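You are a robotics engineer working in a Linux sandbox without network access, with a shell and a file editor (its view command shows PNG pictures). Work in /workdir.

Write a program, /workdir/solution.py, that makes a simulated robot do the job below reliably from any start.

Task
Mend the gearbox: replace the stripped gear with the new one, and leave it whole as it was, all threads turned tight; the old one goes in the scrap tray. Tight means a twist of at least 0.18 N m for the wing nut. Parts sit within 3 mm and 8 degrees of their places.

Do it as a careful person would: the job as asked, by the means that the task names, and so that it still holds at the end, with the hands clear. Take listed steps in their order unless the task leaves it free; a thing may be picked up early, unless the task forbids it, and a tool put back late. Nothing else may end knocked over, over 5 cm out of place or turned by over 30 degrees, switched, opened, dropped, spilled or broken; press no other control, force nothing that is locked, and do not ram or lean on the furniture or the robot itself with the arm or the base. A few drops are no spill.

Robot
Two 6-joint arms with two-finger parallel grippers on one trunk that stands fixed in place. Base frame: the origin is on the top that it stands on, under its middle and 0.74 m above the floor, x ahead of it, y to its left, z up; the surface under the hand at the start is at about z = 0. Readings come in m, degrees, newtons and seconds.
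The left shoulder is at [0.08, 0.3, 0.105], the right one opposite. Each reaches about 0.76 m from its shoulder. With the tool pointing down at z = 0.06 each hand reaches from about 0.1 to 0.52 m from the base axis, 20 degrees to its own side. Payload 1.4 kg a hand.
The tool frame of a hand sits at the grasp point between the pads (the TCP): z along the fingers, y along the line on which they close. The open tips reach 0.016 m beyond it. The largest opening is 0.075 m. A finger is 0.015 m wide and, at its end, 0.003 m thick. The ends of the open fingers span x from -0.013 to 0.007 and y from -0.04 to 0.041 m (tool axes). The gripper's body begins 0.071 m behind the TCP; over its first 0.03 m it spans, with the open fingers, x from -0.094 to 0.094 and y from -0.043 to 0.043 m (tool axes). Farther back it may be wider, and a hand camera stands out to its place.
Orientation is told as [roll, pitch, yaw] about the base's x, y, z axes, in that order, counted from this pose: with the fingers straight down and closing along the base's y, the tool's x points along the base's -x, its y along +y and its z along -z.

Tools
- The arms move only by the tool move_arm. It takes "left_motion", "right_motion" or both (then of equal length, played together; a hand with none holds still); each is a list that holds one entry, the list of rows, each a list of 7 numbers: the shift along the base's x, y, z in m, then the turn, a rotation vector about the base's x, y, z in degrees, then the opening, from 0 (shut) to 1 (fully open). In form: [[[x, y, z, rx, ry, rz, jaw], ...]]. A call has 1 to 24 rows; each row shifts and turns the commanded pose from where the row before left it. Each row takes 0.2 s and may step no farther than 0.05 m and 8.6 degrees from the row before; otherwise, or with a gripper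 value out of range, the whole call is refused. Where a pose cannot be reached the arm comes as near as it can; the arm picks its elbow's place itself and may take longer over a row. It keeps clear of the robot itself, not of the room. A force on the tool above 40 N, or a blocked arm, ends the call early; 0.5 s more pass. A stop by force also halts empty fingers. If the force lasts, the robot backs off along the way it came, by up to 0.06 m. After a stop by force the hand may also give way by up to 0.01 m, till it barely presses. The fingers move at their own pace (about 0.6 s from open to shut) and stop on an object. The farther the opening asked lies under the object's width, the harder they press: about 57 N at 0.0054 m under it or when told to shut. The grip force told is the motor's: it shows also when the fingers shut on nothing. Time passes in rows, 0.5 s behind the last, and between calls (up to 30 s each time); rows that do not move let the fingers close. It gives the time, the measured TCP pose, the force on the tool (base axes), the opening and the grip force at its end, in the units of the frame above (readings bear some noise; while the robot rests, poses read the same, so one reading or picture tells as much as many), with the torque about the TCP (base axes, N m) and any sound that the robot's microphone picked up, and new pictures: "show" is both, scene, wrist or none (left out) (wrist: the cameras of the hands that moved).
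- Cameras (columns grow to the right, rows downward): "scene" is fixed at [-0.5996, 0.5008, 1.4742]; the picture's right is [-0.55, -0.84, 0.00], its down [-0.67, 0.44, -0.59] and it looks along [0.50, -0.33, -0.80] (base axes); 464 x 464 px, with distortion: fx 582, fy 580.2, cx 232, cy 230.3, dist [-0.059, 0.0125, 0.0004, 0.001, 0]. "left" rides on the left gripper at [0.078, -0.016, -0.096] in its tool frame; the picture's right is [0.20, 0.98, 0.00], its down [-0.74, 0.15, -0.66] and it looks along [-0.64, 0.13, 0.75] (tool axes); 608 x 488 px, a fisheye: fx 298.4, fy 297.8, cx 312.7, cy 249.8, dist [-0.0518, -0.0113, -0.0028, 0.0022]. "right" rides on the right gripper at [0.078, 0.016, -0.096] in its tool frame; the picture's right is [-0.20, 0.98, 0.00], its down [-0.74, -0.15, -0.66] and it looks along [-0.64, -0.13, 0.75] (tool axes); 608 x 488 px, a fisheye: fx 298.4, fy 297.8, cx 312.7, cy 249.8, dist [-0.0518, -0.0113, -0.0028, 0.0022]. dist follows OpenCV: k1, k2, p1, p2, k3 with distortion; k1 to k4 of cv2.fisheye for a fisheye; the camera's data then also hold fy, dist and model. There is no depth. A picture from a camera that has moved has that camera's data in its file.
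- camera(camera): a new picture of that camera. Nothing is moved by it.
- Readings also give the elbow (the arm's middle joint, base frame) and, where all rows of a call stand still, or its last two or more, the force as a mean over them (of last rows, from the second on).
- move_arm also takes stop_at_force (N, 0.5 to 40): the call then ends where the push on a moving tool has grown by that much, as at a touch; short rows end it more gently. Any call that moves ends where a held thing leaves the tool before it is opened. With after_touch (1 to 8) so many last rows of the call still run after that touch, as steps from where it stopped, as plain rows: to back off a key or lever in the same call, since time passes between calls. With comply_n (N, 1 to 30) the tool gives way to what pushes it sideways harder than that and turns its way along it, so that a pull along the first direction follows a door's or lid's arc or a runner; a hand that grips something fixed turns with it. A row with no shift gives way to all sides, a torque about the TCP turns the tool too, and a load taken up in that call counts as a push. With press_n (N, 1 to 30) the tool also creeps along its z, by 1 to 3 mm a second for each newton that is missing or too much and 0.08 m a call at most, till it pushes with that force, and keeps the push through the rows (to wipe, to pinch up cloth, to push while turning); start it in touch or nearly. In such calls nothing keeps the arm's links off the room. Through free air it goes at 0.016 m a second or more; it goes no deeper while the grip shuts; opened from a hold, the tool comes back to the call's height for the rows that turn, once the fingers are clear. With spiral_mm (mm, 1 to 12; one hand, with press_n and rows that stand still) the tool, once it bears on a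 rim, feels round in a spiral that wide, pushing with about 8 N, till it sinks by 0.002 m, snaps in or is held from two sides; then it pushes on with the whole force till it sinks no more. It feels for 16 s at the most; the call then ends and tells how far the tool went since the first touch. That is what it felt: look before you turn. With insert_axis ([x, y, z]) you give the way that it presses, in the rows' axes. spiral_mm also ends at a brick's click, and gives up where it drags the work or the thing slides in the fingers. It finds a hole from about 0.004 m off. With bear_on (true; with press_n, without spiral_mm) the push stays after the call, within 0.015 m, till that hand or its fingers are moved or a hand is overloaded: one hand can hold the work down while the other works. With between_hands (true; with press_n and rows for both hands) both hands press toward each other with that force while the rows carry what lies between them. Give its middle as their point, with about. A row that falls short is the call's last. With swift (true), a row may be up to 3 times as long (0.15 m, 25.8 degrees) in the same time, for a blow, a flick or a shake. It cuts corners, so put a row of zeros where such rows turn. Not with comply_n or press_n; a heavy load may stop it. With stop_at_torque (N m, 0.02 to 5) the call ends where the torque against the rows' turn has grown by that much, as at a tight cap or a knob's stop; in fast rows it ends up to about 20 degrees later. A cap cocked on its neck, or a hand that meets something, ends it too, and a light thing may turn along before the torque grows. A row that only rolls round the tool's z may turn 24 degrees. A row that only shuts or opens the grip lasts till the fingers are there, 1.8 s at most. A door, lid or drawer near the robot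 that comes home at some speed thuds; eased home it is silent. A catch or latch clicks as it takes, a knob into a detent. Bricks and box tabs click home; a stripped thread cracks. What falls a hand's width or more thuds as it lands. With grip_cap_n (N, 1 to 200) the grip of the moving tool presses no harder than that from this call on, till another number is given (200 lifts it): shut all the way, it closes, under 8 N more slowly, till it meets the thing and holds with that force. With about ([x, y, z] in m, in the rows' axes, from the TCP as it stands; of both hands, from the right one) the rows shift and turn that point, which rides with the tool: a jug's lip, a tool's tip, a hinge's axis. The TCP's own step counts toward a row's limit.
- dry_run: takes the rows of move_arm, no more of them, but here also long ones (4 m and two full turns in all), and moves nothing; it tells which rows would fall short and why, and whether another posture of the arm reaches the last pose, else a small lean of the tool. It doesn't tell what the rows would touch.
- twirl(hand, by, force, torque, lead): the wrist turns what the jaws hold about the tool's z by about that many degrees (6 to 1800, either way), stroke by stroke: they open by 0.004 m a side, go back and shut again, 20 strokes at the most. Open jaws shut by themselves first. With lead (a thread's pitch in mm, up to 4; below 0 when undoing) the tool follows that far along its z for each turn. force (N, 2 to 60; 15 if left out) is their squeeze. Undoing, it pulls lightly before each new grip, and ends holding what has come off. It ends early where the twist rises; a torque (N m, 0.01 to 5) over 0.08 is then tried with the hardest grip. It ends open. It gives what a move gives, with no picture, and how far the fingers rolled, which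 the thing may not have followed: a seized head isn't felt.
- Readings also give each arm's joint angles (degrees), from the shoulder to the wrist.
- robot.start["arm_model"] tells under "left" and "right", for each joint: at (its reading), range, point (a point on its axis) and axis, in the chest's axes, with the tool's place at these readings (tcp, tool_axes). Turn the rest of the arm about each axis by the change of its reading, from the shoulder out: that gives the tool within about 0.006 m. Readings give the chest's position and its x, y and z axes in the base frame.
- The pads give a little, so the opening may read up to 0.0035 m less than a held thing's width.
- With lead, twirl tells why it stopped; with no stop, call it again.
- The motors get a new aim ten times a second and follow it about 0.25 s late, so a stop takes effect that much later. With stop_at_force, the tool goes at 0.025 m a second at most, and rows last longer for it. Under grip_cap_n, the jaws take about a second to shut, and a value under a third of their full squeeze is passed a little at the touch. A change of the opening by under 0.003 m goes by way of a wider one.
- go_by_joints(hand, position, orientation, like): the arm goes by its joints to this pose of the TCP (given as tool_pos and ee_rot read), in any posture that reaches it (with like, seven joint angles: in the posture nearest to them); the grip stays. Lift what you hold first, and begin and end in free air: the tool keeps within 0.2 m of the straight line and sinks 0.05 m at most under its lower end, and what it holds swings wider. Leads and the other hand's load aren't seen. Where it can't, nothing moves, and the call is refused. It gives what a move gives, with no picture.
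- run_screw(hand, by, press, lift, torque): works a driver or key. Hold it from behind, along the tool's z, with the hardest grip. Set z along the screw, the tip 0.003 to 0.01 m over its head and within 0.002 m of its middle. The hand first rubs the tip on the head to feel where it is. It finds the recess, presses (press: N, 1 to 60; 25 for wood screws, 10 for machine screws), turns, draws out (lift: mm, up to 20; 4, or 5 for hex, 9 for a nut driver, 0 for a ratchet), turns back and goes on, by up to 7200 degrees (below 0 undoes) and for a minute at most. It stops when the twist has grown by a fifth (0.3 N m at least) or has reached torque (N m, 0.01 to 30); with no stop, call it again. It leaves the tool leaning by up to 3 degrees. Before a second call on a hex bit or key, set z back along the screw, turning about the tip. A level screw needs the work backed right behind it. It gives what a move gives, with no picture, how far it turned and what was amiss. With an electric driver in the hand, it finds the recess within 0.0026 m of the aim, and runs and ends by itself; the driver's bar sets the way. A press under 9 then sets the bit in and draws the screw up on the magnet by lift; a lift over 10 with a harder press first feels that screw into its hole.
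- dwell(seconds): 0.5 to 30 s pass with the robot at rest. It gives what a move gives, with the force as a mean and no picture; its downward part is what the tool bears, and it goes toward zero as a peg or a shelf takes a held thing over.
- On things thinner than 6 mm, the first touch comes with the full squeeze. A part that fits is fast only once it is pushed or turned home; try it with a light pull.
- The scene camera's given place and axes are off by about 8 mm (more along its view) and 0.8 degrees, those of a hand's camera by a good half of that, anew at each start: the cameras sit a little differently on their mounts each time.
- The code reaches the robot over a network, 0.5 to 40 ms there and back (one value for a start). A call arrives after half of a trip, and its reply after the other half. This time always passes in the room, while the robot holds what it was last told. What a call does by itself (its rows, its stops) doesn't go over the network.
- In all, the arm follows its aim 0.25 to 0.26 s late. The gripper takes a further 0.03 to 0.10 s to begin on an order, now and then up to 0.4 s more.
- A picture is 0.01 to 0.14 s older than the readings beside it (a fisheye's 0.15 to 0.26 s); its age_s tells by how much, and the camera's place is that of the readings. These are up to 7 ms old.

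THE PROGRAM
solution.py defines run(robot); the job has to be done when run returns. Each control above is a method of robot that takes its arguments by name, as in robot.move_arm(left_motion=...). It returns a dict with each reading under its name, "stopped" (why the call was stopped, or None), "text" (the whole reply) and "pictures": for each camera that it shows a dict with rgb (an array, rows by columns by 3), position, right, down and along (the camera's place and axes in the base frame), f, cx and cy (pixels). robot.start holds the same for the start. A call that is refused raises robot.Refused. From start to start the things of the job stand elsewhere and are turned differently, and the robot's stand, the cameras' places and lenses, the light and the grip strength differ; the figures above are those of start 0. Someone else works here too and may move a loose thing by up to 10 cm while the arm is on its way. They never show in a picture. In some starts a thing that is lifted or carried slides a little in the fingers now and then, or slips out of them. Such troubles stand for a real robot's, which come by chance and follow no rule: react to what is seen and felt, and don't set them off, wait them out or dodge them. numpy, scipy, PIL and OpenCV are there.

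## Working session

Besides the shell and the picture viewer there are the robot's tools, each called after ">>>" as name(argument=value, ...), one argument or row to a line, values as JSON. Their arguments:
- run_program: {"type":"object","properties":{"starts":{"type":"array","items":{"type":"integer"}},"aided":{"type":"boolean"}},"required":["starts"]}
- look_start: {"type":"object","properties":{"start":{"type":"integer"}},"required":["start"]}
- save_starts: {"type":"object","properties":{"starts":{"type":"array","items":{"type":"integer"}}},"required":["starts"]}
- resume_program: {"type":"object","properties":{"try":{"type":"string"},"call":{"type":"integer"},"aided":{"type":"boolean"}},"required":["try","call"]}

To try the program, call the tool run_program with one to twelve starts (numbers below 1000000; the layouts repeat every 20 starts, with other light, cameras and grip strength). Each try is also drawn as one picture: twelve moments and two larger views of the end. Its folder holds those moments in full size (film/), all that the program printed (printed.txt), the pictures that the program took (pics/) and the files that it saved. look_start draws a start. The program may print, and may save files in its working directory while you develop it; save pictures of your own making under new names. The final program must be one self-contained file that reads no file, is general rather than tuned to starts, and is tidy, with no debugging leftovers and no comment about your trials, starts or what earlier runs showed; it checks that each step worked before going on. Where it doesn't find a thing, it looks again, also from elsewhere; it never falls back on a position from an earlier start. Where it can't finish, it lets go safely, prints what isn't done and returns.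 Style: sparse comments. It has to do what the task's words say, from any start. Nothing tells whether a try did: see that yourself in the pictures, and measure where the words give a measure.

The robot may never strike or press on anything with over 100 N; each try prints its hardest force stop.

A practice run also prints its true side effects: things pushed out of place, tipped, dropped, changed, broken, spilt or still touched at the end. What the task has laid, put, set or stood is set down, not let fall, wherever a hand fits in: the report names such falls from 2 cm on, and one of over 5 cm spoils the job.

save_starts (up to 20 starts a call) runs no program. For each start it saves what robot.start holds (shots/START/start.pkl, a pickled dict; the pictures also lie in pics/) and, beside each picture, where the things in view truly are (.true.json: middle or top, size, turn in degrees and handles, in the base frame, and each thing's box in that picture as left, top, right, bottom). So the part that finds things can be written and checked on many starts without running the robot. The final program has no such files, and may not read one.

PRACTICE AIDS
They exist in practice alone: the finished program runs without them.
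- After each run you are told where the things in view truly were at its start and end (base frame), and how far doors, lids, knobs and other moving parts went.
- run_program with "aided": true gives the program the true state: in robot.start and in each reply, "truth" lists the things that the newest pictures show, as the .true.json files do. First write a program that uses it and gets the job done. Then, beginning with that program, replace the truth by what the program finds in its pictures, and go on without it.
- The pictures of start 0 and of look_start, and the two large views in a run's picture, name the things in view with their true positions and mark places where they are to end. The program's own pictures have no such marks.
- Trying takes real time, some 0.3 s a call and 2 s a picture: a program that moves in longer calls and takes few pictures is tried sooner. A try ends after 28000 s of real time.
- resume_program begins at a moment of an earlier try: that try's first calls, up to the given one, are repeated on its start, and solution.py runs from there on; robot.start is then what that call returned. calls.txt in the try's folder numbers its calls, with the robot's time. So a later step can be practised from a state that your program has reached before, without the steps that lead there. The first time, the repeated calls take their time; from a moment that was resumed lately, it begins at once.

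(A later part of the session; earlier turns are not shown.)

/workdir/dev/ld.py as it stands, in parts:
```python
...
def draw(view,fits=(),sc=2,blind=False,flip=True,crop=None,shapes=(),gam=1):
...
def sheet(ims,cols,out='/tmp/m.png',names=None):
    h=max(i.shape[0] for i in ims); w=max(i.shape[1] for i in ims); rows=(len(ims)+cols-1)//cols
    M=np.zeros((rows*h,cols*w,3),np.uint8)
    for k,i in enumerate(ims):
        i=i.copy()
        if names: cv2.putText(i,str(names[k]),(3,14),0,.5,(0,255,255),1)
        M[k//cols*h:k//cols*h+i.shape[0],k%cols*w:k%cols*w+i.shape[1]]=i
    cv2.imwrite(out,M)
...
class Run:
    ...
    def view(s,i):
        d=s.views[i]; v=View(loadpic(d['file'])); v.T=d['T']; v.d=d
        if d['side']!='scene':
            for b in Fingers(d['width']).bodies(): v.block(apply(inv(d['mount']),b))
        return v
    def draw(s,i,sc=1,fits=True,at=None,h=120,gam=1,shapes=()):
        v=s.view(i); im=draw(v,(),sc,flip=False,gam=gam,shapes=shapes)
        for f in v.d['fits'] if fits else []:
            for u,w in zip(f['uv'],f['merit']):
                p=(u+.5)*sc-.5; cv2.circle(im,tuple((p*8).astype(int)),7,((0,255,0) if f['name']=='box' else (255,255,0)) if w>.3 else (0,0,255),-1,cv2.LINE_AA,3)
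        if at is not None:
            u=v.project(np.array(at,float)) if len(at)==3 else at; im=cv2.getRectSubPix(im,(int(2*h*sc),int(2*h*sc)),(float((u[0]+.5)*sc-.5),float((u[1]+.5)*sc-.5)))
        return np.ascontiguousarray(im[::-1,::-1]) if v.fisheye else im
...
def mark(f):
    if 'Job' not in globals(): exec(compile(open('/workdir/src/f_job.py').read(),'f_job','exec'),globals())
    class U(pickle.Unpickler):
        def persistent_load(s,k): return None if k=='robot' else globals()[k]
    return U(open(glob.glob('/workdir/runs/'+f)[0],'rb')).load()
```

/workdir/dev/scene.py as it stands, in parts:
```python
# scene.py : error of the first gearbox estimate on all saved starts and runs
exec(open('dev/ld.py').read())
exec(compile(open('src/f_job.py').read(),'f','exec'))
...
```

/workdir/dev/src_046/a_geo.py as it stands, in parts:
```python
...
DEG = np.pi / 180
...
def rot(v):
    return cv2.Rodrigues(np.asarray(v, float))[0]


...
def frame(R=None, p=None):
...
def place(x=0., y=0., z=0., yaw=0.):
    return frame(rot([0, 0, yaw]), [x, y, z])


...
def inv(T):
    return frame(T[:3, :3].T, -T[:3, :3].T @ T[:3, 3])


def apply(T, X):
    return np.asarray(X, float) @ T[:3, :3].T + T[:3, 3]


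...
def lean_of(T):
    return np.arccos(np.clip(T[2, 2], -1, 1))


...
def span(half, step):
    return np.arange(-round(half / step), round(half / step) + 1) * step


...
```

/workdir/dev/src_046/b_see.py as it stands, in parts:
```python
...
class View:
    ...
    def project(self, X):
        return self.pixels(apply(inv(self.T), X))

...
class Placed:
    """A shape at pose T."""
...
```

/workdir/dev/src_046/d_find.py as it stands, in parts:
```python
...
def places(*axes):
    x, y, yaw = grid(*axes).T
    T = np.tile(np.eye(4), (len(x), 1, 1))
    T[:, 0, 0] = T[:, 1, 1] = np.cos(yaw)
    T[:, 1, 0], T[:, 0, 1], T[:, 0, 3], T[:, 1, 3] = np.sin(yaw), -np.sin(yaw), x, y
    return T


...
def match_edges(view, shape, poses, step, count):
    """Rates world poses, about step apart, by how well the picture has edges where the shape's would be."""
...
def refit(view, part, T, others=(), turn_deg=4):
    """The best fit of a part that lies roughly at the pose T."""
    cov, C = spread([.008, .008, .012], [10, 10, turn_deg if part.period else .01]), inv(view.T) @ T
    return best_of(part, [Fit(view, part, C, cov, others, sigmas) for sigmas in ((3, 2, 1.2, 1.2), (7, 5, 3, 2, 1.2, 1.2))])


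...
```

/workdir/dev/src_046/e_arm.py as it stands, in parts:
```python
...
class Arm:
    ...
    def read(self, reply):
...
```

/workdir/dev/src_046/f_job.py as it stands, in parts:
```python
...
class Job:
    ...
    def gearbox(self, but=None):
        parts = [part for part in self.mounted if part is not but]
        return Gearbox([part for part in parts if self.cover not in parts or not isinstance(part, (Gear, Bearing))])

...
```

```bash
cd /workdir; cat src/c_shapes.py src/d_find.py
```

```text
# ---------------------------------------------------------------- shapes

class Fingers:
    """The fingers in the tool's frame; a point is (x, distance outward from the pad, z)."""
    TIP, HEEL = (.0068, .0002, .016), (-.0061, -.0003, .0145)
    FRONT = [(.0068, .0028, .016), (.007, .0076, -.0115), (.007, .0208, -.0431)]
    ROOT = (-.0527, .0024, -.0378)
    solids = []

    def __init__(self, width):
        self.width = width

    def points(self, side, *points):
        return np.array([[x, side * (self.width / 2 + t), z] for x, t, z in points])

    def curves(self, eye):
        out = []
        for s in (1, -1):
            line = [self.TIP, *self.FRONT]
            if s * eye[1] < self.width / 2 - .004:
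                line = [self.ROOT, self.HEEL, *line]
            P = self.points(s, *line)
            out += [segment(*(a, b)[::s], .001, (1, 0, 0)) for a, b in zip(P, P[1:])]
        return out

    def bodies(self):
        out = [corners((-.075, -.004), (-.056, .056), (-.1, -.06))]
        for s in (1, -1):
            tip, kink, knuckle = self.FRONT
            waist = [kink, (.007, 0, -.0115), (-.029, 0, -.0115), (-.029, .005, -.0115)]
            out.append(self.points(s, self.TIP, self.HEEL, tip, *waist))
            out.append(self.points(s, *waist, knuckle, self.ROOT, (.007, .004, -.043), (-.053, .02, -.04),
                                   (.005, .027, -.055), (-.015, .003, -.07), (-.015, .022, -.065)))
        return out

    def skin(self):
        """Points all over the fingers, the underside of the gripper and its camera."""
        return np.vstack([*map(filled, self.bodies()[1:]), corners(np.arange(-.093, 0, .01), span(.056, .014), [-.058]),
                          corners(np.arange(0, .101, .01), span(.042, .014), [-.071]), corners([.1], span(.035, .035), [-.11])])


def mount(side):
    s, z = (1, -.0953) if side == 'left' else (-1, -.0962)
    axes = [[.2034 * s, .9791, -.0006 * s], [-.739, .1533 * s, -.656], [-.6425, .1335 * s, .7546]]
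    return frame(Rotation.from_matrix(np.transpose(axes)).as_matrix(), [.0783, -.0164 * s, z])


PAD = np.array([-.001, 0, .009])
LYING = np.array([[0, 1, 0], [0, 0, 1], [1, 0, 0.]])
PLATE = (-.0848, .1147), (-.2, .1152)
PLATE_TOP = .0106
STUDS = [(0, .073), (0, -.073)]
FOOTPRINT = [(0, 0, .062), *[(*at, .02) for at in STUDS], (.07, .03, .025), *[(.07, y, .04) for y in (-.09, -.125, -.16)]]
SHAFT_TOP, STUD_TOP = .1212, .07
DARKER, REDDER, BLUER = np.array([-1, 0, 0]), np.array([0, 0, 1.3]), np.array([0, -1.3, 0])


class Shaft:
    solids = [Drum(.0084, .03, SHAFT_TOP - .002), *[Drum(.003, .055, STUD_TOP, place(*at)) for at in STUDS]]


class Gearbox:
    """The housing on its plate, with the parts that sit on it."""

    def __init__(self, parts=()):
        self.parts = [Placed(part, part.pose) for part in parts]
        self.covered = any(isinstance(part, Cover) for part in parts)
        self.housing = Drum(.0602, PLATE_TOP, .05)
        self.motor = Drum(.0351, -.185, -.088, frame(LYING, (.0705, 0, .0466)))
        self.solids = [self.housing, *Shaft.solids, self.motor, Drum(.039, -.088, -.075, self.motor.T),
                       Drum(.015, -.075, .06, frame(LYING, (.068, 0, .04))), Drum(.061, .05, .056),
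                       Block(corners((-.012, .012), (-.085, .085), (PLATE_TOP, .055))), *self.parts]

    def curves(self, eye):
        out = [*slab(PLATE, .0066, PLATE_TOP, eye, -BLUER),
               circle(.0602, PLATE_TOP, step=.0019), *self.housing.sides(eye, .0015), *self.motor.sides(eye, .002),
               *moved([circle(.0351, -.185, step=.0022)], self.motor.T),
               *outline(corners((.06, .0808), (-.1681, -.1071), [.0832])[[0, 2, 3, 1]], .0014),
               *Shaft.solids[0].sides(eye), circle(.0063, SHAFT_TOP, step=.0005)]
        if not self.covered:
            out += [circle(r, .056, step=.0014) for r in (.061, .054)]
            out += [circle(.0115, .056, at, .0007) for at in STUDS]
        return out + [curve for part in self.parts if part.shape.landmark for curve in part.curves(eye)]


class Tray:
    solids = []

    def curves(self, eye):
        return slab(((-.075, .075), (-.08, .08)), 0, .03, eye, REDDER)


class Part:
    """A loose part: its frame lies at the middle of its underside, and it looks the same after a turn of period.

    It is held with the fingertips at height tip, where the fingers read width.
    After a fall it is sought at these slants, and a fit counts if it has least_edges points in view.
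    """
    period, landmark, weight, grasps_apart = 0., True, 0., 15 * DEG
    slants, least_edges = range(0, 61, 15), 60

    def __init__(self, name, seat):
        self.name, self.seat, self.pose, self.fallen = name, seat, seat, False

    def grasp(self, yaw, tilt):
        """The tool's pose in the part's frame."""
        T = hand([0, 0, 0], yaw, tilt) @ frame(p=-PAD)
        return raised(T, self.tip - apply(T, [Fingers.TIP, Fingers.HEEL])[:, 2].min())

    def droop(self, lean):
        """How far it reaches below its origin when it leans that much."""
        return self.radius * np.sin(lean) - min(0, self.height * np.cos(lean))


class Cap(Part):
    height, radius, tip, width, opening = .032, .0135, .006, .0254, .05
    solids, slants = [Drum(.0135, 0, .032)], (0, 90, 180)

    def curves(self, eye):
        near, far, sense = (.032, .0013, BLUER) if eye[2] > .016 else (0, .0307, -BLUER)
        return [circle(.0135, near, step=.0007), circle(.0135, far, step=.0007, sense=sense), *self.solids[0].sides(eye, .0008, BLUER)]


class Nut(Part):
    height, radius, tip, width, opening = .02, .019, .002, .0141, .036
    period, landmark, grasps_apart, slants = np.pi, False, np.pi, ()
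    WING = [(.007, .0115), (.011, .02), (.0172, .02), (.0188, .0147), (.0139, .0052), (.008, .003)]
    solids = [Drum(.0079, 0, .0107), Block([[x, y, z] for y, z in WING for x in (-.0018, .0018)]),
              Block([[x, -y, z] for y, z in WING for x in (-.0018, .0018)])]

    def curves(self, eye):
        out = [circle(.0032, .0107, step=.0003, sense=DARKER), circle(.0081, .0107, step=.0005),
               circle(.0077, 0, step=.0005), *self.solids[0].sides(eye, .0005)]
        for x, s in grid((-.0018, .0018), (-1, 1)):
            P = [[x, s * y, z] for y, z in self.WING]
            out += [segment(a, b, .0005) for a, b in zip(P, P[1:])]
        return out


class Cover(Part):
    height, radius, tip, width, opening = .0312, .085, .013, .0505, .072
    period, weight, grasps_apart, least_edges = np.pi, 1.5, np.pi / 2, 180
    solids = [Drum(.0254, .008, .0312), Drum(.0604, 0, .008), *[Drum(.012, 0, .0077, place(*at)) for at in STUDS]]

    def curves(self, eye):
        out = [circle(.0254, .0312), circle(.00925, .0312, step=.0006), circle(.0254, .0082), *self.solids[0].sides(eye)]
        for turn, at in zip((0, 180), STUDS):
            out += [circle(.0604, .008, step=.0013, arc=(turn - 78, turn + 78)),
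                    circle(.0121, .008, at, .0007, arc=(turn - 25, turn + 205)), circle(.0036, .008, at, .0005)]
        return out


class Bearing(Part):
    height, radius, tip, width, opening = .012, .02, .002, .0383, .06
    solids = [Drum(.02, 0, .012)]

    def curves(self, eye):
        return [circle(.0174, .0124, step=.0006, sense=REDDER), circle(.0115, .0124, step=.0006, sense=-REDDER),
                circle(.02, .0013), *self.solids[0].sides(eye, .0006)]


class Gear(Part):
    height, radius, tip, width, opening = .036, .05, .02, .0376, .056
    period, weight, least_edges = np.pi / 3, 5., 180
    solids = [Drum(.019, .014, .0355), Drum(.048, 0, .014)]

    def curves(self, eye):
        bore = [[.013 * np.cos(a), .013 * np.sin(a), .036] for a in np.arange(6) * self.period]
        return [circle(.0341, .016, step=.001, sense=DARKER), circle(.0495, .016, step=.00155), circle(.019, .0357),
                circle(.019, .014), *self.solids[0].sides(eye, .0008), *outline(bore, .0005, DARKER)]


# ---------------------------------------------------------------- finding things

AHEAD = place(.3)  # the middle of the table between the arms


def yellowness(view):
    """How much more yellow than the table each pixel is; blue is below zero."""
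    s = cv2.GaussianBlur(view.smooth, (0, 0), 1) + 8
    tint = np.log(s[..., :2].min(2) / s[..., 2])
    uv = view.project(grid(np.arange(-.2, .2, .01), np.arange(-.5, .5, .01), [0]))
    tint -= np.percentile(view.sample(tint, uv[view.shows(uv)]), 30)
    return np.where(view.blind, 0, np.clip(tint, -.45, .45)).astype(np.float32)


def match_gearbox(view, tint, poses):
    """Picks, of poses in the camera's frame, the one that best shows the yellowish plate and the blue cap."""
    (x0, x1), (y0, y1) = PLATE
    P = grid(np.arange(x0 - .0325, x1 + .04, .022), np.arange(y0 - .0325, y1 + .04, .022), [PLATE_TOP])
    inside = (P[:, 0] > x0) & (P[:, 0] < x1) & (P[:, 1] > y0) & (P[:, 1] < y1)
    covered = np.hypot(P[:, 0], P[:, 1]) < .07
    covered |= inside & (P[:, 0] > .03) & (P[:, 1] < .06)
    weight = np.where(inside, 1 / (inside & ~covered).sum(), -1 / (~inside).sum())[~covered]
    P = np.vstack([P[~covered], corners((-.005, .005), (-.005, .005), (.102, .116))])
    weight = np.r_[weight, np.full(8, -.04)]
    scores = np.concatenate([view.sample(tint, view.pixels(P @ C[:, :3, :3].transpose(0, 2, 1) + C[:, None, :3, 3])) @ weight
                             for C in np.array_split(poses, len(poses) // 1000 + 1)])
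    return poses[scores.argmax()], scores.max()


def places(*axes):
    x, y, yaw = grid(*axes).T
    T = np.tile(np.eye(4), (len(x), 1, 1))
    T[:, 0, 0] = T[:, 1, 1] = np.cos(yaw)
    T[:, 1, 0], T[:, 0, 1], T[:, 0, 3], T[:, 1, 3] = np.sin(yaw), -np.sin(yaw), x, y
    return T


def find_gearbox(view, shape):
    """The gearbox's pose in the base frame, in which the view's pose is given too. Close up, its edges tell how it is turned."""
    camera, view.T = view.T, inv(AHEAD) @ view.T
    tint = yellowness(view)
    C, _ = match_gearbox(view, tint, inv(camera) @ places(np.arange(.12, .55, .02), span(.3, .02), span(np.pi, 12 * DEG)))
    C, score = match_gearbox(view, tint, C @ places(span(.02, .005), span(.02, .005), span(10 * DEG, 2 * DEG)))
    if view.fisheye:
        fits = [Fit(view, shape, C @ place(yaw=turn), spread(.02, [3, 3, 8]), sigmas=(10, 7, 4, 2, 1.2)) for turn in np.arange(0, 360, 12) * DEG]
        fit = max(fits, key=lambda fit: fit.score)
    else:
        fit = Fit(view, shape, C, spread([.01, .01, .001], [.05, .05, 3]), sigmas=(3, 2, 1.2))
    dev_fit('wide', view, fit, camera @ fit.C)  # dev
    G = camera @ fit.C
    return place(G[0, 3], G[1, 3], 0, yaw_of(G)) if score > .15 and (fit.score > .5 or not view.fisheye) else None


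def edge_field(view, blur):
    """Each pixel's edge strength, as a complex number whose angle is twice that of the edge."""
    tones = cv2.GaussianBlur(view.tones, (0, 0), .8)
    g = (cv2.Sobel(tones, -1, 1, 0) + 1j * cv2.Sobel(tones, -1, 0, 1)) / (8 * (tones[..., :1] + 25))
    field = (g ** 2).sum(2) / ((np.abs(g) ** 2).sum(2) + .025 ** 2) * (view.blind == 0)
    return cv2.GaussianBlur(np.dstack([field.real, field.imag]).astype(np.float32), (0, 0), blur)


def match_edges(view, shape, poses, step, count):
    """Rates world poses, about step apart, by how well the picture has edges where the shape's would be."""
    middle = poses[len(poses) // 2, :3, 3]
    field = edge_field(view, max(.5, .4 * step * view.f[0] / norm(middle - view.T[:3, 3])))
    turns, which = np.unique(poses[:, :3, :3].round(4), axis=0, return_inverse=True)
    scores, to_camera = np.zeros(len(poses)), inv(view.T)
    for i, R in enumerate(turns):
        eye = R.T @ (view.T[:3, 3] - middle)
        X, D = (np.vstack(column) for column in list(zip(*shape.curves(eye)))[:2])
        seen = np.flatnonzero(~Placed(shape, np.eye(4)).hides(eye, X, -.0003))
        seen = seen[np.linspace(0, len(seen) - 1, count).astype(int)]
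        these = which.ravel() == i
        P = apply(to_camera, X[seen] @ R.T + poses[these, None, :3, 3]).astype(np.float32)
        uv = view.pixels(P)
        along = (view.pixels(P + D[seen] @ (to_camera[:3, :3] @ R).T * .001) - uv) @ [1, 1j]
        expected = -(along / np.abs(along)) ** 2
        scores[these] = ((view.sample(field, uv) @ [1, -1j]) * (expected - expected.mean(1, keepdims=True))).real.mean(1)
    return scores


def bench_height(X):
    """The height of the table or the plate under these points."""
    (x0, x1), (y0, y1) = PLATE
    return PLATE_TOP * ((X[..., 0] > x0) & (X[..., 0] < x1) & (X[..., 1] > y0) & (X[..., 1] < y1))


def on_bench(poses):
    poses[:, 2, 3] += bench_height(poses[:, :3, 3])
    return poses


def best_of(part, fits):
    return max(fits, key=lambda fit: fit.score * min(1, fit.count / part.least_edges))


def find_part(view, part, near, reach, others=(), taken=()):
    """The best fit of an upright part that stands within reach of a point, but at none of the points taken."""
    step, winged = max(.002, part.radius / 14), isinstance(part, Nut)
    poses = on_bench(places(near[0] + span(reach, step), near[1] + span(reach, step), np.arange(0, 180 if winged else 1, 15) * DEG))
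    scores, fits = match_edges(view, part, poses, step, 90), []
    cov = spread([.004, .004, .003], [.7, .7, 6 if part.period else .01])
    for x, y in taken:
        scores[np.hypot(poses[:, 0, 3] - x, poses[:, 1, 3] - y) < .015] = -1
    for _ in range(2 if reach < .03 else 10):
        x, y = poses[scores.argmax(), :2, 3]
        scores[np.hypot(poses[:, 0, 3] - x, poses[:, 1, 3] - y) < .007] = -1
        close = on_bench(places(x + span(step, step / 2), y + span(step, step / 2), np.arange(0, part.period + 1e-6, 5 * DEG)))
        rating, yaws = match_edges(view, part, close, step / 2, 250), np.arctan2(close[:, 1, 0], close[:, 0, 0])
        for _ in range(3 if winged else 1):
            best = rating.argmax()
            rating[np.abs(wrap(yaws - yaws[best], np.pi)) < 20 * DEG] = -1
            fits.append(Fit(view, part, inv(view.T) @ close[best], cov, others, (3, 2, 1.2, 1.2)))
    if winged:
        C = best_of(part, fits).C
        fits += [Fit(view, part, C @ place(yaw=turn), cov, others, (3, 2, 1.2, 1.2)) for turn in np.arange(10, 180, 10) * DEG]
    return best_of(part, fits)


def find_fallen(view, part, near, reach, others=(), taken=()):
    """The best fit of a part that lies at any slant within reach of a point, on the bench or on the housing."""
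    step, to_middle = part.radius / 7, place(z=part.height / 2)
    P = grid(near[0] + span(reach, step), near[1] + span(reach, step), (.018, .06, .085))
    P = P[(P[:, 2] < .02) | (np.hypot(P[:, 0], P[:, 1]) < .09) & (P[:, 2] < .05 + part.radius)]
    uv = view.project(P)
    P = P[view.shows(uv) & (view.sample(yellowness(view), uv) < -.2 if isinstance(part, Cap) else True)]
    for at in taken:
        P = P[np.hypot(*(P[:, :2] - at).T) > part.radius]
    found = []
    for tilt in np.radians(part.slants) if len(P) else ():
        for a in np.linspace(0, 2 * np.pi, int(20 * np.sin(tilt)) + 1, endpoint=False):
            poses = np.tile(frame(rot([tilt * np.cos(a), tilt * np.sin(a), 0])) @ inv(to_middle), (len(P), 1, 1))
            poses[:, :3, 3] += P
            scores = match_edges(view, part, poses, step, 70)
            found.append((scores.max(), poses[scores.argmax()]))
    best = [T for _, T in sorted(found, key=lambda one: -one[0])[:14]] or [place(*near)]
    return best_of(part, [refit(view, part, T, others, 30) for T in best])


def refit(view, part, T, others=(), turn_deg=4):
    """The best fit of a part that lies roughly at the pose T."""
    cov, C = spread([.008, .008, .012], [10, 10, turn_deg if part.period else .01]), inv(view.T) @ T
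    return best_of(part, [Fit(view, part, C, cov, others, sigmas) for sigmas in ((3, 2, 1.2, 1.2), (7, 5, 3, 2, 1.2, 1.2))])


def right_way_round(view, cap, T):
    """The cap's pose T or its reverse, as its dark bore shows; where neither end shows, the one nearer its last pose."""
    eye = apply(inv(T), view.T[:3, 3])
    z = cap.height * (eye[2] > cap.height / 2)
    rim, bore = (view.sample(view.smooth[..., 2], view.project(apply(T, circle(r, z)[0]))) + 8 for r in (.0113, .005))
    depth = np.log(np.median(rim) / np.percentile(bore, 25))
    dev_note('END', z, round(abs(eye[2] - z) / norm(eye), 2), round(depth, 2))  # dev
    reverse = (depth > .17) == (z > 0) if abs(eye[2] - z) > .3 * norm(eye) else T[:3, 2] @ cap.pose[:3, 2] < 0
    return T @ frame(DOWN, cap.height * UP) if reverse else T


def find_on_shaft(view, part, others=()):
    """The best fit of a part that is anywhere on its shaft or stud."""
    top, yaws = STUD_TOP if isinstance(part, Nut) else SHAFT_TOP, np.arange(0, part.period + 1e-6, 5 * DEG)
    poses = np.array([place(*part.seat[:2, 3], z, yaw) for z, yaw in grid(np.arange(part.seat[2, 3], top, .001), yaws)])
    C = inv(view.T) @ poses[match_edges(view, part, poses, .001, 250).argmax()]
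    return Fit(view, part, C, spread([.0007, .0007, .003], [1, 1, 4 if part.period else .01]), others, (3, 2, 1.2, 1.2))


def find_turn(view, nut):
    """How a wing nut is turned on its stud."""
    poses = place(*nut.pose[:3, 3]) @ places(span(.002, .001), span(.002, .001), np.arange(0, np.pi, 5 * DEG))
    return yaw_of(poses[match_edges(view, nut, poses, .001, 250).argmax()])


def find_tray(view, near, reach):
    """Where the picture shows a red square of the tray's size, and how clearly."""
    s = view.smooth + 8
    red = np.where(view.blind, 0, np.where(s[..., 0] > 1.7 * s[..., 1:].max(2), 1, -1)).astype(np.float32)
    P = grid(span(.105, .015), span(.105, .015), [.015])
    inside = np.abs(P[:, :2]).max(1) < .08
    weight = np.where(inside, .7 / inside.sum(), -.3 / (~inside).sum())
    for reach, step in ((reach, .02), (.02, .004)):
        poses = places(near[0] + span(reach, step), near[1] + span(reach, step), np.arange(0, 90, 15) * DEG)
        scores = view.sample(red, view.project(P @ poses[:, :3, :3].transpose(0, 2, 1) + poses[:, None, :3, 3])) @ weight
        best = poses[scores.argmax()]
        near = best[:2, 3]
    cov = spread([.008, .008, .002], [.5, .5, 8])
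    fit = max((Fit(view, Tray(), inv(view.T) @ T, cov, (), (8, 4, 2, 1.2)) for T in best @ places(*[span(.01, .01)] * 2, (0, np.pi / 2))),
              key=lambda fit: fit.score * fit.count)
    dev_fit('tray', view, fit, view.T @ fit.C)  # dev
    return (view.T @ fit.C)[:2, 3] if fit.score > .3 else near, scores.max()


def clutter(view, spot, radius):
    """The strongest edge on a round patch of the table, or None where too little of the patch shows."""
    P = grid(span(radius, .003), span(radius, .003), [0])
    uv = view.project(P[np.hypot(P[:, 0], P[:, 1]) <= radius] + spot)
    if view.shows(uv).mean() < .7:
        return None
    if view.busy is None:
        view.busy = np.linalg.norm(edge_field(view, 1.5), axis=2) * (cv2.dilate(view.blind, np.ones((11, 11))) == 0)
    return np.percentile(view.sample(view.busy, uv), 99)
```

```bash
cd /workdir; grep -l "LOST.*wing nut" runs/*/dev.txt 2>/dev/null | head -30; grep -h "LOST" runs/0[34]*/dev.txt | cut -c1-70 | head -60; cat dev/lg.sh; cat exp/full.py; cat dev/build.py
```

```text
runs/026_start1/dev.txt
runs/033_start134/dev.txt
runs/035_start0/dev.txt
runs/035_start1/dev.txt
runs/035_start3/dev.txt
runs/035_start4/dev.txt
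runs/035_start5/dev.txt
runs/035_start6/dev.txt
runs/035_start7/dev.txt
runs/035_start8/dev.txt
runs/047_start213/dev.txt
264 LOST new gear [-0.0117  0.004   0.1834] idth: 0.0556
329 LOST bearing [-0.0047 -0.0023  0.1504] width: 0.0556
253 LOST new gear [-0.0042  0.0034  0.1825]  0.0563
307 LOST bearing [-0.0001 -0.0005  0.1523] : 0.0563
229 LOST bearing [-0.0266 -0.1446  0.0525] idth: 0.0
259 LOST new gear [-0.0006 -0.0024  0.1816] t_width: 0.0562
229 LOST stripped gear [ 0.0182 -0.3172  0.1256] dth: 0.0
299 LOST bearing [-0.0008  0.0016  0.1551] t_width: 0.0562
227 LOST stripped gear [ 0.0267 -0.3159  0.1311] 0.0
263 LOST new gear [ 0.0054 -0.0008  0.188 ] : 0.0556
230 LOST stripped gear [ 0.0186 -0.3193  0.1264] dth: 0.0
226 LOST bearing [-0.0829  0.5647  0.073 ] : 0.0358
286 LOST stripped gear [ 0.0048 -0.3198  0.1211] h: 0.0
370 LOST new gear [-0.0057  0.0015  0.1818] th: 0.0566
429 LOST bearing [-0.0029  0.0011  0.1545] h: 0.0566
264 LOST new gear [-0.0042 -0.0052  0.1878] : 0.0561
255 LOST new gear [-0.0038 -0.001   0.1802] h: 0.0563
258 LOST new gear [-0.0038 -0.0002  0.1784] dth: 0.0565
206 LOST bearing [-0.0025  0.0014  0.1521] w: [0.0808, -0.3108, 0.3689
263 LOST new gear [0.0134 0.0334 0.1742] h: 0.0556
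235 LOST bearing [-0.0141 -0.0962  0.1513] t_width: 0.0
274 LOST stripped gear [ 0.0306 -0.077   0.1801] idth: 0.0
260 LOST new gear [-0.0051  0.0001  0.1835] width: 0.0562
338 LOST bearing [-0.0033  0.0011  0.1532] t_width: 0.0562
236 LOST stripped gear [ 0.0491 -0.1342  0.1822] width: 0.0
294 LOST new gear [-0.0041  0.0024  0.178 ] h: 0.0556
303 LOST bearing [-0.0047  0.0014  0.1523] _width: 0.0562
230 LOST stripped gear [ 0.0485 -0.0961  0.1884] : 0.0
261 LOST new gear [ 0.0019 -0.0034  0.189 ] th: 0.0558
192 LOST cover [-0.008   0.4083  0.0568] elbow: [0.0708, -0.3059, 0.36
247 LOST stripped gear [ 0.0453 -0.1075  0.1827] _width: 0.0
219 LOST bearing [0.0831 0.0989 0.1352]  0.0358
263 LOST stripped gear [ 0.0468 -0.1216  0.1788] _width: 0.0
332 LOST new gear [0.018  0.0396 0.1835] h: 0.0566
261 LOST new gear [-0.0032 -0.001   0.1846] : 0.0561
209 LOST bearing [0.0305 0.0938 0.1515] idth: 0.0751
248 LOST stripped gear [ 0.0418 -0.0353  0.1899] idth: 0.0
298 LOST bearing [-0.0365 -0.1384  0.0633] lbow: [0.0729, -0.291, 0.36
109 LOST first wing nut [-0.2414  0.4641  0.0684] .072, -0.3079, 0.368
133 LOST first wing nut [-0.3094  0.4511  0.0445] _elbow: [0.072, -0.3
45 LOST cap [-0.0201  0.1616  0.0471] idth: 0.0751
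129 LOST first wing nut [-0.1261  0.0474  0.068 ] 
221 LOST second wing nut [-0.1291 -0.1648  0.0399] th: 0.0
44 LOST cap [-0.1276  0.0044  0.0473] th: 0.0751
165 LOST first wing nut [-0.1334  0.0119  0.0715] t_grasp_force: 0.0
254 LOST second wing nut [-0.0332  0.1692  0.0439]  0.0751
45 LOST cap [0.0074 0.1036 0.1468] : 0.075
159 LOST first wing nut [-0.0388  0.1664  0.043 ] : 0.075
249 LOST second wing nut [-0.0511  0.3724  0.0503]  0.075
47 LOST cap [-0.1221 -0.0151  0.0474] dth: 0.0
134 LOST first wing nut [-0.0186  0.1878  0.0431] h: 0.075
221 LOST second wing nut [-0.0297 -0.1408  0.076 ] t_grasp_force: 39.5
45 LOST cap [-0.078   0.4616  0.0756] width: 0.0751
122 LOST first wing nut [0.0332 0.116  0.1428] width: 0.0751
204 LOST second wing nut [0.1016 0.296  0.0834] idth: 0.0751
464 LOST first wing nut [-0.0149  0.1694  0.0473] gles: [-73.4, -5.0, 
627 LOST second wing nut [-0.0341 -0.5115  0.0424] joint angles: [-53.
371 LOST cap [-0.0775  0.6094  0.0243] ow a turn about the tool's z of
468 LOST first wing nut [-0.1257  0.0781  0.0689]  [-71.0, -2.7, 0.0, 
558 LOST second wing nut [-0.1314 -0.0988  0.0409] t_joint angles: [62
#!/bin/bash
# lg.sh run [from to] : condensed log
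f=/workdir/runs/$1/dev.txt
if [ -z "$2" ]; then grep -v " view \| move \| settle \| fit box\| fit held\|^ \|MARK\|^[0-9]* dip\|UNDO\| RUN \|TIGHT" $f | sed 's/| left_joint.*stops so/| stops so/;s/| right_joint.*stops so/| stops so/' | cut -c1-${W:-170}
else awk -v a=$2 -v b=$3 '$1>=a && $1<=b && $2!="view"' $f | cut -c1-${W:-170}; fi
def main(robot):
    if '_STATE' in globals(): J=dev_load(robot)
    else:
        J=Job(robot); J.stage=0; J.begin(); dev_mark('s0',J)
    try:
        for A in J.arms.values():
            if A.held and A.width < A.held.width-.004: J.recover(A,A.held)
        for k,(name,part,leave) in list(enumerate(J.steps()))[J.stage:globals().get('UNTIL',99)]:
            dev_note('STEP',k,name,_D.get('time'))
            J.handle(part,leave); J.stage=k+1; dev_mark(f's{k+1}',J)
        dev_note('DONE'); print('DONE')
    except Trouble as e:
        dev_note('FAIL',e,_tb.format_exc()); print('FAIL',e)
        dev_mark('fail',J)
        for A in J.arms.values(): A.snap()
    J.stand_down()
# build.py main.py [markfile]  -> dev solution ;  build.py final
import sys,glob,base64,zlib,re
src=''.join(open(f).read() for f in sorted(glob.glob('/workdir/src/[a-z]_*.py')))
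if sys.argv[1]=='final':
    src=''.join(l for l in src.splitlines(True) if not l.rstrip().endswith('# dev')).rstrip()+'\n'
    out=sys.argv[2] if len(sys.argv)>2 else '/workdir/solution.py'
    open(out,'w').write(src); sys.exit()
src+=open('/workdir/dev/hooks.py').read()
if len(sys.argv)>2:
    n=int(sys.argv[2][:-4].split('_')[-1]); print('call',n)
    src+=f'_N0={n}\n_STATE={base64.b64encode(zlib.compress(open(sys.argv[2],"rb").read()))!r}\n'
src+=open(sys.argv[1]).read()+'''
def run(robot):
    robot = Log(robot)
    try: main(robot)
    except Exception: dev_note(_tb.format_exc()); print(_tb.format_exc()[-600:])
    finally: dev_save()
'''
compile(src,'s','exec'); open('/workdir/solution.py','w').write(src)
```

```bash
cd /workdir; sed -n 1,232p src/b_see.py; sed -n 1,75p src/a_geo.py
```

```text
# ---------------------------------------------------------------- pictures

class View:
    """A picture with its lens; T is the camera's pose in the world once that is known."""

    def __init__(self, data):
        self.rgb = np.ascontiguousarray(data['rgb'])
        R = Rotation.from_matrix(np.array([data['right'], data['down'], data['along']], float).T).as_matrix()
        self.T = frame(R, data['position'])
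        self.f = np.array([data['f'], data.get('fy', data['f'])])
        self.c = np.array([data['cx'], data['cy']], float)
        self.k = np.r_[data.get('dist', []), np.zeros(5)]
        self.fisheye = data.get('model') == 'fisheye'
        h, w = self.rgb.shape[:2]
        self.blind, self.busy = np.ones((h, w), np.uint8), None
        self.blind[4:-4, 4:-4] = 0
        if self.fisheye:
            v, u = np.mgrid[:h, :w]
            self.blind[np.hypot(u - w / 2, v - h / 2) > w / 2 - 14] = 1
        self.smooth = cv2.GaussianBlur(self.rgb.astype(np.float32), (0, 0), .6)
        self.tones = self.smooth @ np.array([[1 / 3, .5, .7], [1 / 3, .5, -.7], [1 / 3, -1, 0]], np.float32)

    def pixels(self, X):
        """Pixels of points given in the camera's frame."""
        k = self.k
        if self.fisheye:
            r = np.hypot(X[..., 0], X[..., 1]) + 1e-12
            t = np.minimum(np.arctan2(r, X[..., 2]), 1.5)
            t2 = t * t
            m = X[..., :2] * (t * (1 + t2 * (k[0] + t2 * (k[1] + t2 * (k[2] + t2 * k[3])))) / r)[..., None]
        else:
            z = np.maximum(X[..., 2], 1e-3)
            x, y = X[..., 0] / z, X[..., 1] / z
            r2 = np.minimum(x * x + y * y, 1.5)
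            g = 1 + r2 * (k[0] + r2 * (k[1] + r2 * k[4]))
            m = np.stack([x * g + 2 * k[2] * x * y + k[3] * (r2 + 2 * x * x),
                          y * g + k[2] * (r2 + 2 * y * y) + 2 * k[3] * x * y], -1)
        return m * self.f + self.c

    def project(self, X):
        return self.pixels(apply(inv(self.T), X))

    def sample(self, image, uv):
        flat = uv.reshape(-1, 2).astype(np.float32)
        rows = np.resize(flat, (len(flat) // 1024 + 1, 1024, 2))
        out = cv2.remap(image, rows, None, cv2.INTER_LINEAR, borderMode=cv2.BORDER_REPLICATE)
        return out.reshape(-1, *image.shape[2:])[:len(flat)].reshape(*uv.shape[:-1], *image.shape[2:])

    def shows(self, uv):
        h, w = self.blind.shape
        return self.blind[np.clip(uv[..., 1], 0, h - 1).astype(int), np.clip(uv[..., 0], 0, w - 1).astype(int)] == 0

    def block(self, X, grow=3):
        """Blinds the picture behind the convex body with these corners, given in the camera's frame."""
        hull = cv2.convexHull(self.pixels(filled(X)).round().astype(np.int32))
        cv2.fillConvexPoly(self.blind, hull, 1)
        cv2.polylines(self.blind, [hull], True, 1, 2 * grow)


def segment(a, b, step=.001, sense=None):
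    a, b = np.array(a, float), np.array(b, float)
    n = max(6, int(norm(b - a) / step))
    return a + (b - a) * (np.arange(n)[:, None] + .5) / n, np.tile((b - a) / norm(b - a), (n, 1)), sense


def outline(corners, step=.001, sense=None):
    return [segment(a, b, step, sense) for a, b in zip(corners, np.roll(corners, -1, 0))]


def slab(box, bottom, top, eye, sense):
    """The silhouette of a flat box."""
    (x0, x1), (y0, y1) = box
    rim, out = np.array([(x0, y0), (x1, y0), (x1, y1), (x0, y1)]), []
    for a, b in zip(rim, np.roll(rim, -1, 0)):
        z = bottom if np.array([b[1] - a[1], a[0] - b[0]]) @ (eye[:2] - a) > 0 else top
        out.append(segment([*a, z], [*b, z], .002, sense))
    return out


def circle(r, z, at=(0, 0), step=.0008, sense=None, arc=(0, 360)):
    a = np.linspace(*arc, max(16, int((arc[1] - arc[0]) * DEG * r / step)), endpoint=False) * DEG
    return np.c_[at[0] + r * np.cos(a), at[1] + r * np.sin(a), z + 0 * a], np.c_[-np.sin(a), np.cos(a), 0 * a], sense


def moved(curves, T):
    return [(apply(T, X), D @ T[:3, :3].T, sense) for X, D, sense in curves]


class Drum:
    """A cylinder about the z axis of frame T."""

    def __init__(self, r, z0, z1, T=np.eye(4)):
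        self.r, self.z0, self.z1, self.T = r, z0, z1, T

    def gap(self, X):
        x, y, z = apply(inv(self.T), X).T
        return np.max([np.hypot(x, y) - self.r, self.z0 - z, z - self.z1], 0).min()

    def hides(self, eye, X, margin):
        o = apply(inv(self.T), eye)
        d = apply(inv(self.T), X) - o
        dz = np.where(np.abs(d[:, 2]) < 1e-9, 1e-9, d[:, 2])
        a, b = (self.z0 - margin - o[2]) / dz, (self.z1 + margin - o[2]) / dz
        lo, hi = np.maximum(np.minimum(a, b), 0), np.minimum(np.maximum(a, b), 1)
        P = o + d * np.clip(-(d[:, :2] @ o[:2]) / ((d[:, :2] ** 2).sum(1) + 1e-12), lo, hi)[:, None]
        return (lo < hi) & (np.hypot(P[:, 0], P[:, 1]) < self.r + margin)

    def sides(self, eye, step=.001, sense=None):
        o = apply(inv(self.T), eye)
        ratio = self.r / np.hypot(o[0], o[1])
        out = []
        for s in (1, -1) if abs(ratio) < .98 else ():
            a = np.arctan2(o[1], o[0]) + s * np.arccos(ratio)
            ends = [[self.r * np.cos(a), self.r * np.sin(a), z] for z in (self.z0, self.z1)]
            out.append(segment(*ends[::s], step, sense))
        return moved(out, self.T)


class Block:
    """The convex hull of some corners."""

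    def __init__(self, corners):
        self.faces = ConvexHull(corners).equations

    def gap(self, X):
        return (X @ self.faces[:, :3].T + self.faces[:, 3]).max(1).min()

    def hides(self, eye, X, margin):
        normals = self.faces[:, :3]
        rate = (X - eye) @ normals.T
        rate = np.where(np.abs(rate) < 1e-12, 1e-12, rate)
        t = (margin - normals @ eye - self.faces[:, 3]) / rate
        return np.maximum(np.where(rate < 0, t, 0).max(1), 0) < np.minimum(np.where(rate > 0, t, 1).min(1), 1)


class Placed:
    """A shape at pose T."""

    def __init__(self, shape, T):
        self.shape, self.T = shape, T

    def curves(self, eye):
        return moved(self.shape.curves(apply(inv(self.T), eye)), self.T)

    def gap(self, X):
        X = apply(inv(self.T), X)
        return min(solid.gap(X) for solid in self.shape.solids)

    def hides(self, eye, X, margin):
        eye, X = apply(inv(self.T), eye), apply(inv(self.T), X)
        return np.any([solid.hides(eye, X, margin) for solid in self.shape.solids], 0)


def corners(xs, ys, zs):
    return np.array([[x, y, z] for x in xs for y in ys for z in zs], float)


def filled(X):
    """Points along all the lines between these corners."""
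    t = np.linspace(0, .5, 5)[:, None, None, None]
    return (X[:, None] * t + X[None] * (1 - t)).reshape(-1, 3)


class Edges:
    """The steps in the picture across the edges of a shape that stands at pose C in the camera's frame."""
    POOL = 5

    def __init__(self, view, shape, C, reach, others=()):
        curves = shape.curves(inv(C)[:3, 3])
        X, D = np.vstack([c[0] for c in curves]), np.vstack([c[1] for c in curves])
        curve = np.concatenate([np.full(len(c[0]), i) for i, c in enumerate(curves)])
        Xc = apply(C, X)
        uv = view.pixels(Xc)
        ok = view.shows(uv)
        for solid, margin in [(Placed(shape, C), -.0003), *((other, .0005) for other in others)]:
            ok[ok] = ~solid.hides(np.zeros(3), Xc[ok], margin)
        run = np.cumsum(np.r_[True, (curve[1:] != curve[:-1]) | (ok[1:] != ok[:-1])])[ok]
        X, D, Xc, uv, curve = X[ok], D[ok], Xc[ok], uv[ok], curve[ok]
        half = self.POOL // 2
        keep = np.arange(half, len(X) - half)
        keep = keep[run[keep - half] == run[keep + half]][::half]
        self.count = len(keep)
        if not self.count:
            return
        along = view.pixels(apply(C, X + D * 1e-4)) - uv
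        normal = np.c_[along[:, 1], -along[:, 0]] / (np.linalg.norm(along, axis=1)[:, None] + 1e-12)
        ds = .5 if reach < 7 else 1.
        s = np.arange(-reach - 2, reach + 2.1, ds)
        tones = uniform_filter1d(view.sample(view.tones, uv[:, None] + s[:, None] * normal[:, None]), self.POOL, 0)[keep]
        slope = gaussian_filter1d(tones, .7 / ds, axis=1, order=1, mode='nearest') / ds
        step = np.linalg.norm(slope, axis=2)
        self.X, self.uv, self.normal, self.curve = X[keep], uv[keep], normal[keep], curve[keep]
        for i, (_, _, sense) in enumerate(curves):
            if sense is not None:
                step[self.curve == i] = np.maximum(slope[self.curve == i] @ np.float32(sense), 0)
        a, b, c = step[:, :-2], step[:, 1:-1], step[:, 2:]
        self.offset = s[1:-1] + ds * np.clip(.5 * (a - c) / np.minimum(a - 2 * b + c, -1e-9), -.5, .5)
        peak = np.where((b > a) & (b >= c) & (np.abs(s[1:-1]) <= reach), b, 0) / (tones[:, 1:-1, 0] + 25)
        self.merit = peak ** 2 / (peak ** 2 + .02 ** 2) * np.sqrt(peak / (peak.max(1, keepdims=True) + 1e-9))
        rate = np.stack([((view.pixels(Xc[keep] + e * 1e-5) - self.uv) * self.normal).sum(1) for e in C[:3, :3].T], 1)
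        self.J = np.c_[rate, np.cross(self.X, rate)] / 1e-5

    def match(self, x, sigma):
        merit = self.merit / (1 + ((self.offset - (self.J @ x)[:, None]) / sigma) ** 2) ** 2
        best = np.arange(self.count), merit.argmax(1)
        return self.offset[best], merit[best]


class Fit:
    """Pulls a shape onto the picture's edges. In the camera's frame, C0 and cov tell where it is expected
    and others are what may hide it."""

    def __init__(self, view, shape, C0, cov, others=(), sigmas=(4, 2, 1.2, 1.2), start=None):
        prior = np.linalg.inv(cov)
        self.C, self.score, self.count = C0 if start is None else start, 0., 0
        for sigma in sigmas:
            edges = Edges(view, shape, self.C, int(2 * sigma + 2), others)
            self.edges = edges  # dev
            if edges.count < 6:
                self.score = 0.
                return
            x, x0 = np.zeros(6), log(inv(C0) @ self.C)
            for _ in range(6):
                offset, weight = edges.match(x, sigma)
                weight = weight * .3 / max(1, sigma / 2) ** 2
                self.info = edges.J.T @ (edges.J * weight[:, None])
                x = np.linalg.solve(self.info + prior, edges.J.T @ (weight * offset) - prior @ x0)
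            self.C = self.C @ exp(x)
            self.merit = edges.match(x, 1.2)[1]  # dev
            self.score, self.count = edges.match(x, 1.2)[1].mean(), edges.count


"""Mend the gearbox: strip it, scrap the old gear, fit the new one and build it up again.

World frame: origin on the table under the gearbox shaft, z up, the wing nuts along y, the motor toward -y.
Poses are 4x4 matrices; lengths are in metres and angles in radians unless a name says otherwise.
"""
from contextlib import suppress

import cv2
import numpy as np
from scipy.ndimage import gaussian_filter1d, uniform_filter1d
from scipy.spatial import ConvexHull
from scipy.spatial.transform import Rotation

DEG = np.pi / 180
UP = np.array([0., 0., 1.])
DOWN = np.diag([-1., 1., -1.])


# ---------------------------------------------------------------- geometry

def rot(v):
    return cv2.Rodrigues(np.asarray(v, float))[0]


def rotvec(R):
    return Rotation.from_matrix(R).as_rotvec()


def frame(R=None, p=None):
    T = np.eye(4)
    if R is not None:
        T[:3, :3] = R
    if p is not None:
        T[:3, 3] = p
    return T


def place(x=0., y=0., z=0., yaw=0.):
    return frame(rot([0, 0, yaw]), [x, y, z])


def hand(p, yaw, tilt=0.):
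    """A tool's pose with the fingers tilted from straight down toward yaw."""
    return frame(rot([0, 0, yaw]) @ rot([0, -tilt, 0]) @ DOWN, p)


def inv(T):
    return frame(T[:3, :3].T, -T[:3, :3].T @ T[:3, 3])


def apply(T, X):
    return np.asarray(X, float) @ T[:3, :3].T + T[:3, 3]


def exp(x):
    return frame(rot(x[3:]), x[:3])


def log(T):
    return np.r_[T[:3, 3], rotvec(T[:3, :3])]


def blend(A, B, t):
    R = rot(t * rotvec(B[:3, :3] @ A[:3, :3].T)) @ A[:3, :3]
    return frame(R, A[:3, 3] + t * (B[:3, 3] - A[:3, 3]))


def raised(T, dz):
    return place(z=dz) @ T


def yaw_of(T):
    return np.arctan2(T[1, 0] - T[0, 1], T[0, 0] + T[1, 1])
```

```bash
cd /workdir; cat > /tmp/a.py <<'E'
exec(open('dev/ld.py').read())
R=Run('047_start208')
J=mark('047_start208/mark_fail_513.pkl')
nut=J.nuts[0]
ids=[i for i,v in enumerate(R.views) if v['side']=='left' and (v['n'] in (296,303,317) or 472<v['n']<495)]
ims=[];nm=[]
for i in ids:
    v=R.view(i); t=time.time()
    near=np.array([-.01,.13])
    oth=[Placed(J.gearbox(),inv(v.T))]
    best=[]
    for tilt in (70,80,90,100):
        L=frame(rot([0,tilt*DEG,0]),[0,0,.008])@place(z=-.008)
        poses=places(near[0]+span(.024,.002),near[1]+span(.024,.002),np.arange(0,360,15)*DEG)@L
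        sc=match_edges(v,nut,poses,.002,90)
        for k in np.argsort(-sc)[:3]:
            f=refit(v,nut,poses[k],oth,10); best.append((f.score,tilt,sc[k],f))
    s,tilt,m,f=max(best,key=lambda b:b[0]); T=v.T@f.C
    print(i,R.views[i]['n'],round(s,2),f.count,tilt,round(m,2),(apply(T,[0,0,.01])*1e3).round(1),'lean',round(lean_of(T)/DEG),'y',T[:3,1].round(2),'z',T[:3,2].round(2),round(time.time()-t,1))
    u=v.project(apply(T,[0,0,.01]))
    ims+= [draw(v,[],4,crop=(u,36)),draw(v,[f],4,crop=(u,36))]; nm+=[i,round(s,2)]
sheet(ims,6,names=nm)
E
python /tmp/a.py
```

```text
65 296 0.61 164 100 0.36 [-30.5 157.6  10.2] lean 88 y [-0.96 -0.25 -0.11] z [-0.25  0.97  0.03] 1.1
68 303 0.42 156 70 0.25 [-22.9 159.6   7.2] lean 90 y [-0.95 -0.29 -0.08] z [-0.29  0.96  0.  ] 1.1
71 317 0.63 181 100 0.36 [-10.  129.1   8.9] lean 94 y [-0.19 -0.96  0.21] z [-0.98  0.18 -0.07] 1.1
98 474 0.62 181 80 0.3 [ -7.  129.5   3. ] lean 93 y [-0.13 -0.99  0.04] z [-0.99  0.12 -0.06] 1.0
99 476 0.6 185 100 0.36 [ -7.7 129.6   7. ] lean 107 y [-0.1  -0.99  0.12] z [-0.96  0.06 -0.29] 1.1
100 478 0.55 186 70 0.28 [ -6.3 131.8  -0.6] lean 85 y [-0.17 -0.97  0.15] z [-0.98  0.18  0.09] 1.0
101 480 0.58 181 70 0.3 [ -5.  128.4   3.3] lean 81 y [-0.2  -0.95  0.23] z [-0.96  0.23  0.15] 1.1
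102 483 0.52 176 90 0.27 [ -8.3 130.2   5.8] lean 95 y [-0.23 -0.94  0.26] z [-0.97  0.21 -0.08] 1.1
103 485 0.58 187 70 0.27 [ -5.7 130.2  -2. ] lean 90 y [-0.19 -0.98  0.12] z [-0.98  0.19 -0.  ] 1.0
104 487 0.56 178 80 0.29 [ -5.6 131.6  -1.8] lean 90 y [-0.18 -0.97  0.16] z [-0.98  0.19 -0.  ] 1.1
105 489 0.48 181 70 0.24 [ -3.6 129.9   2.5] lean 78 y [-0.19 -0.95  0.23] z [-0.95  0.24  0.2 ] 1.1
```

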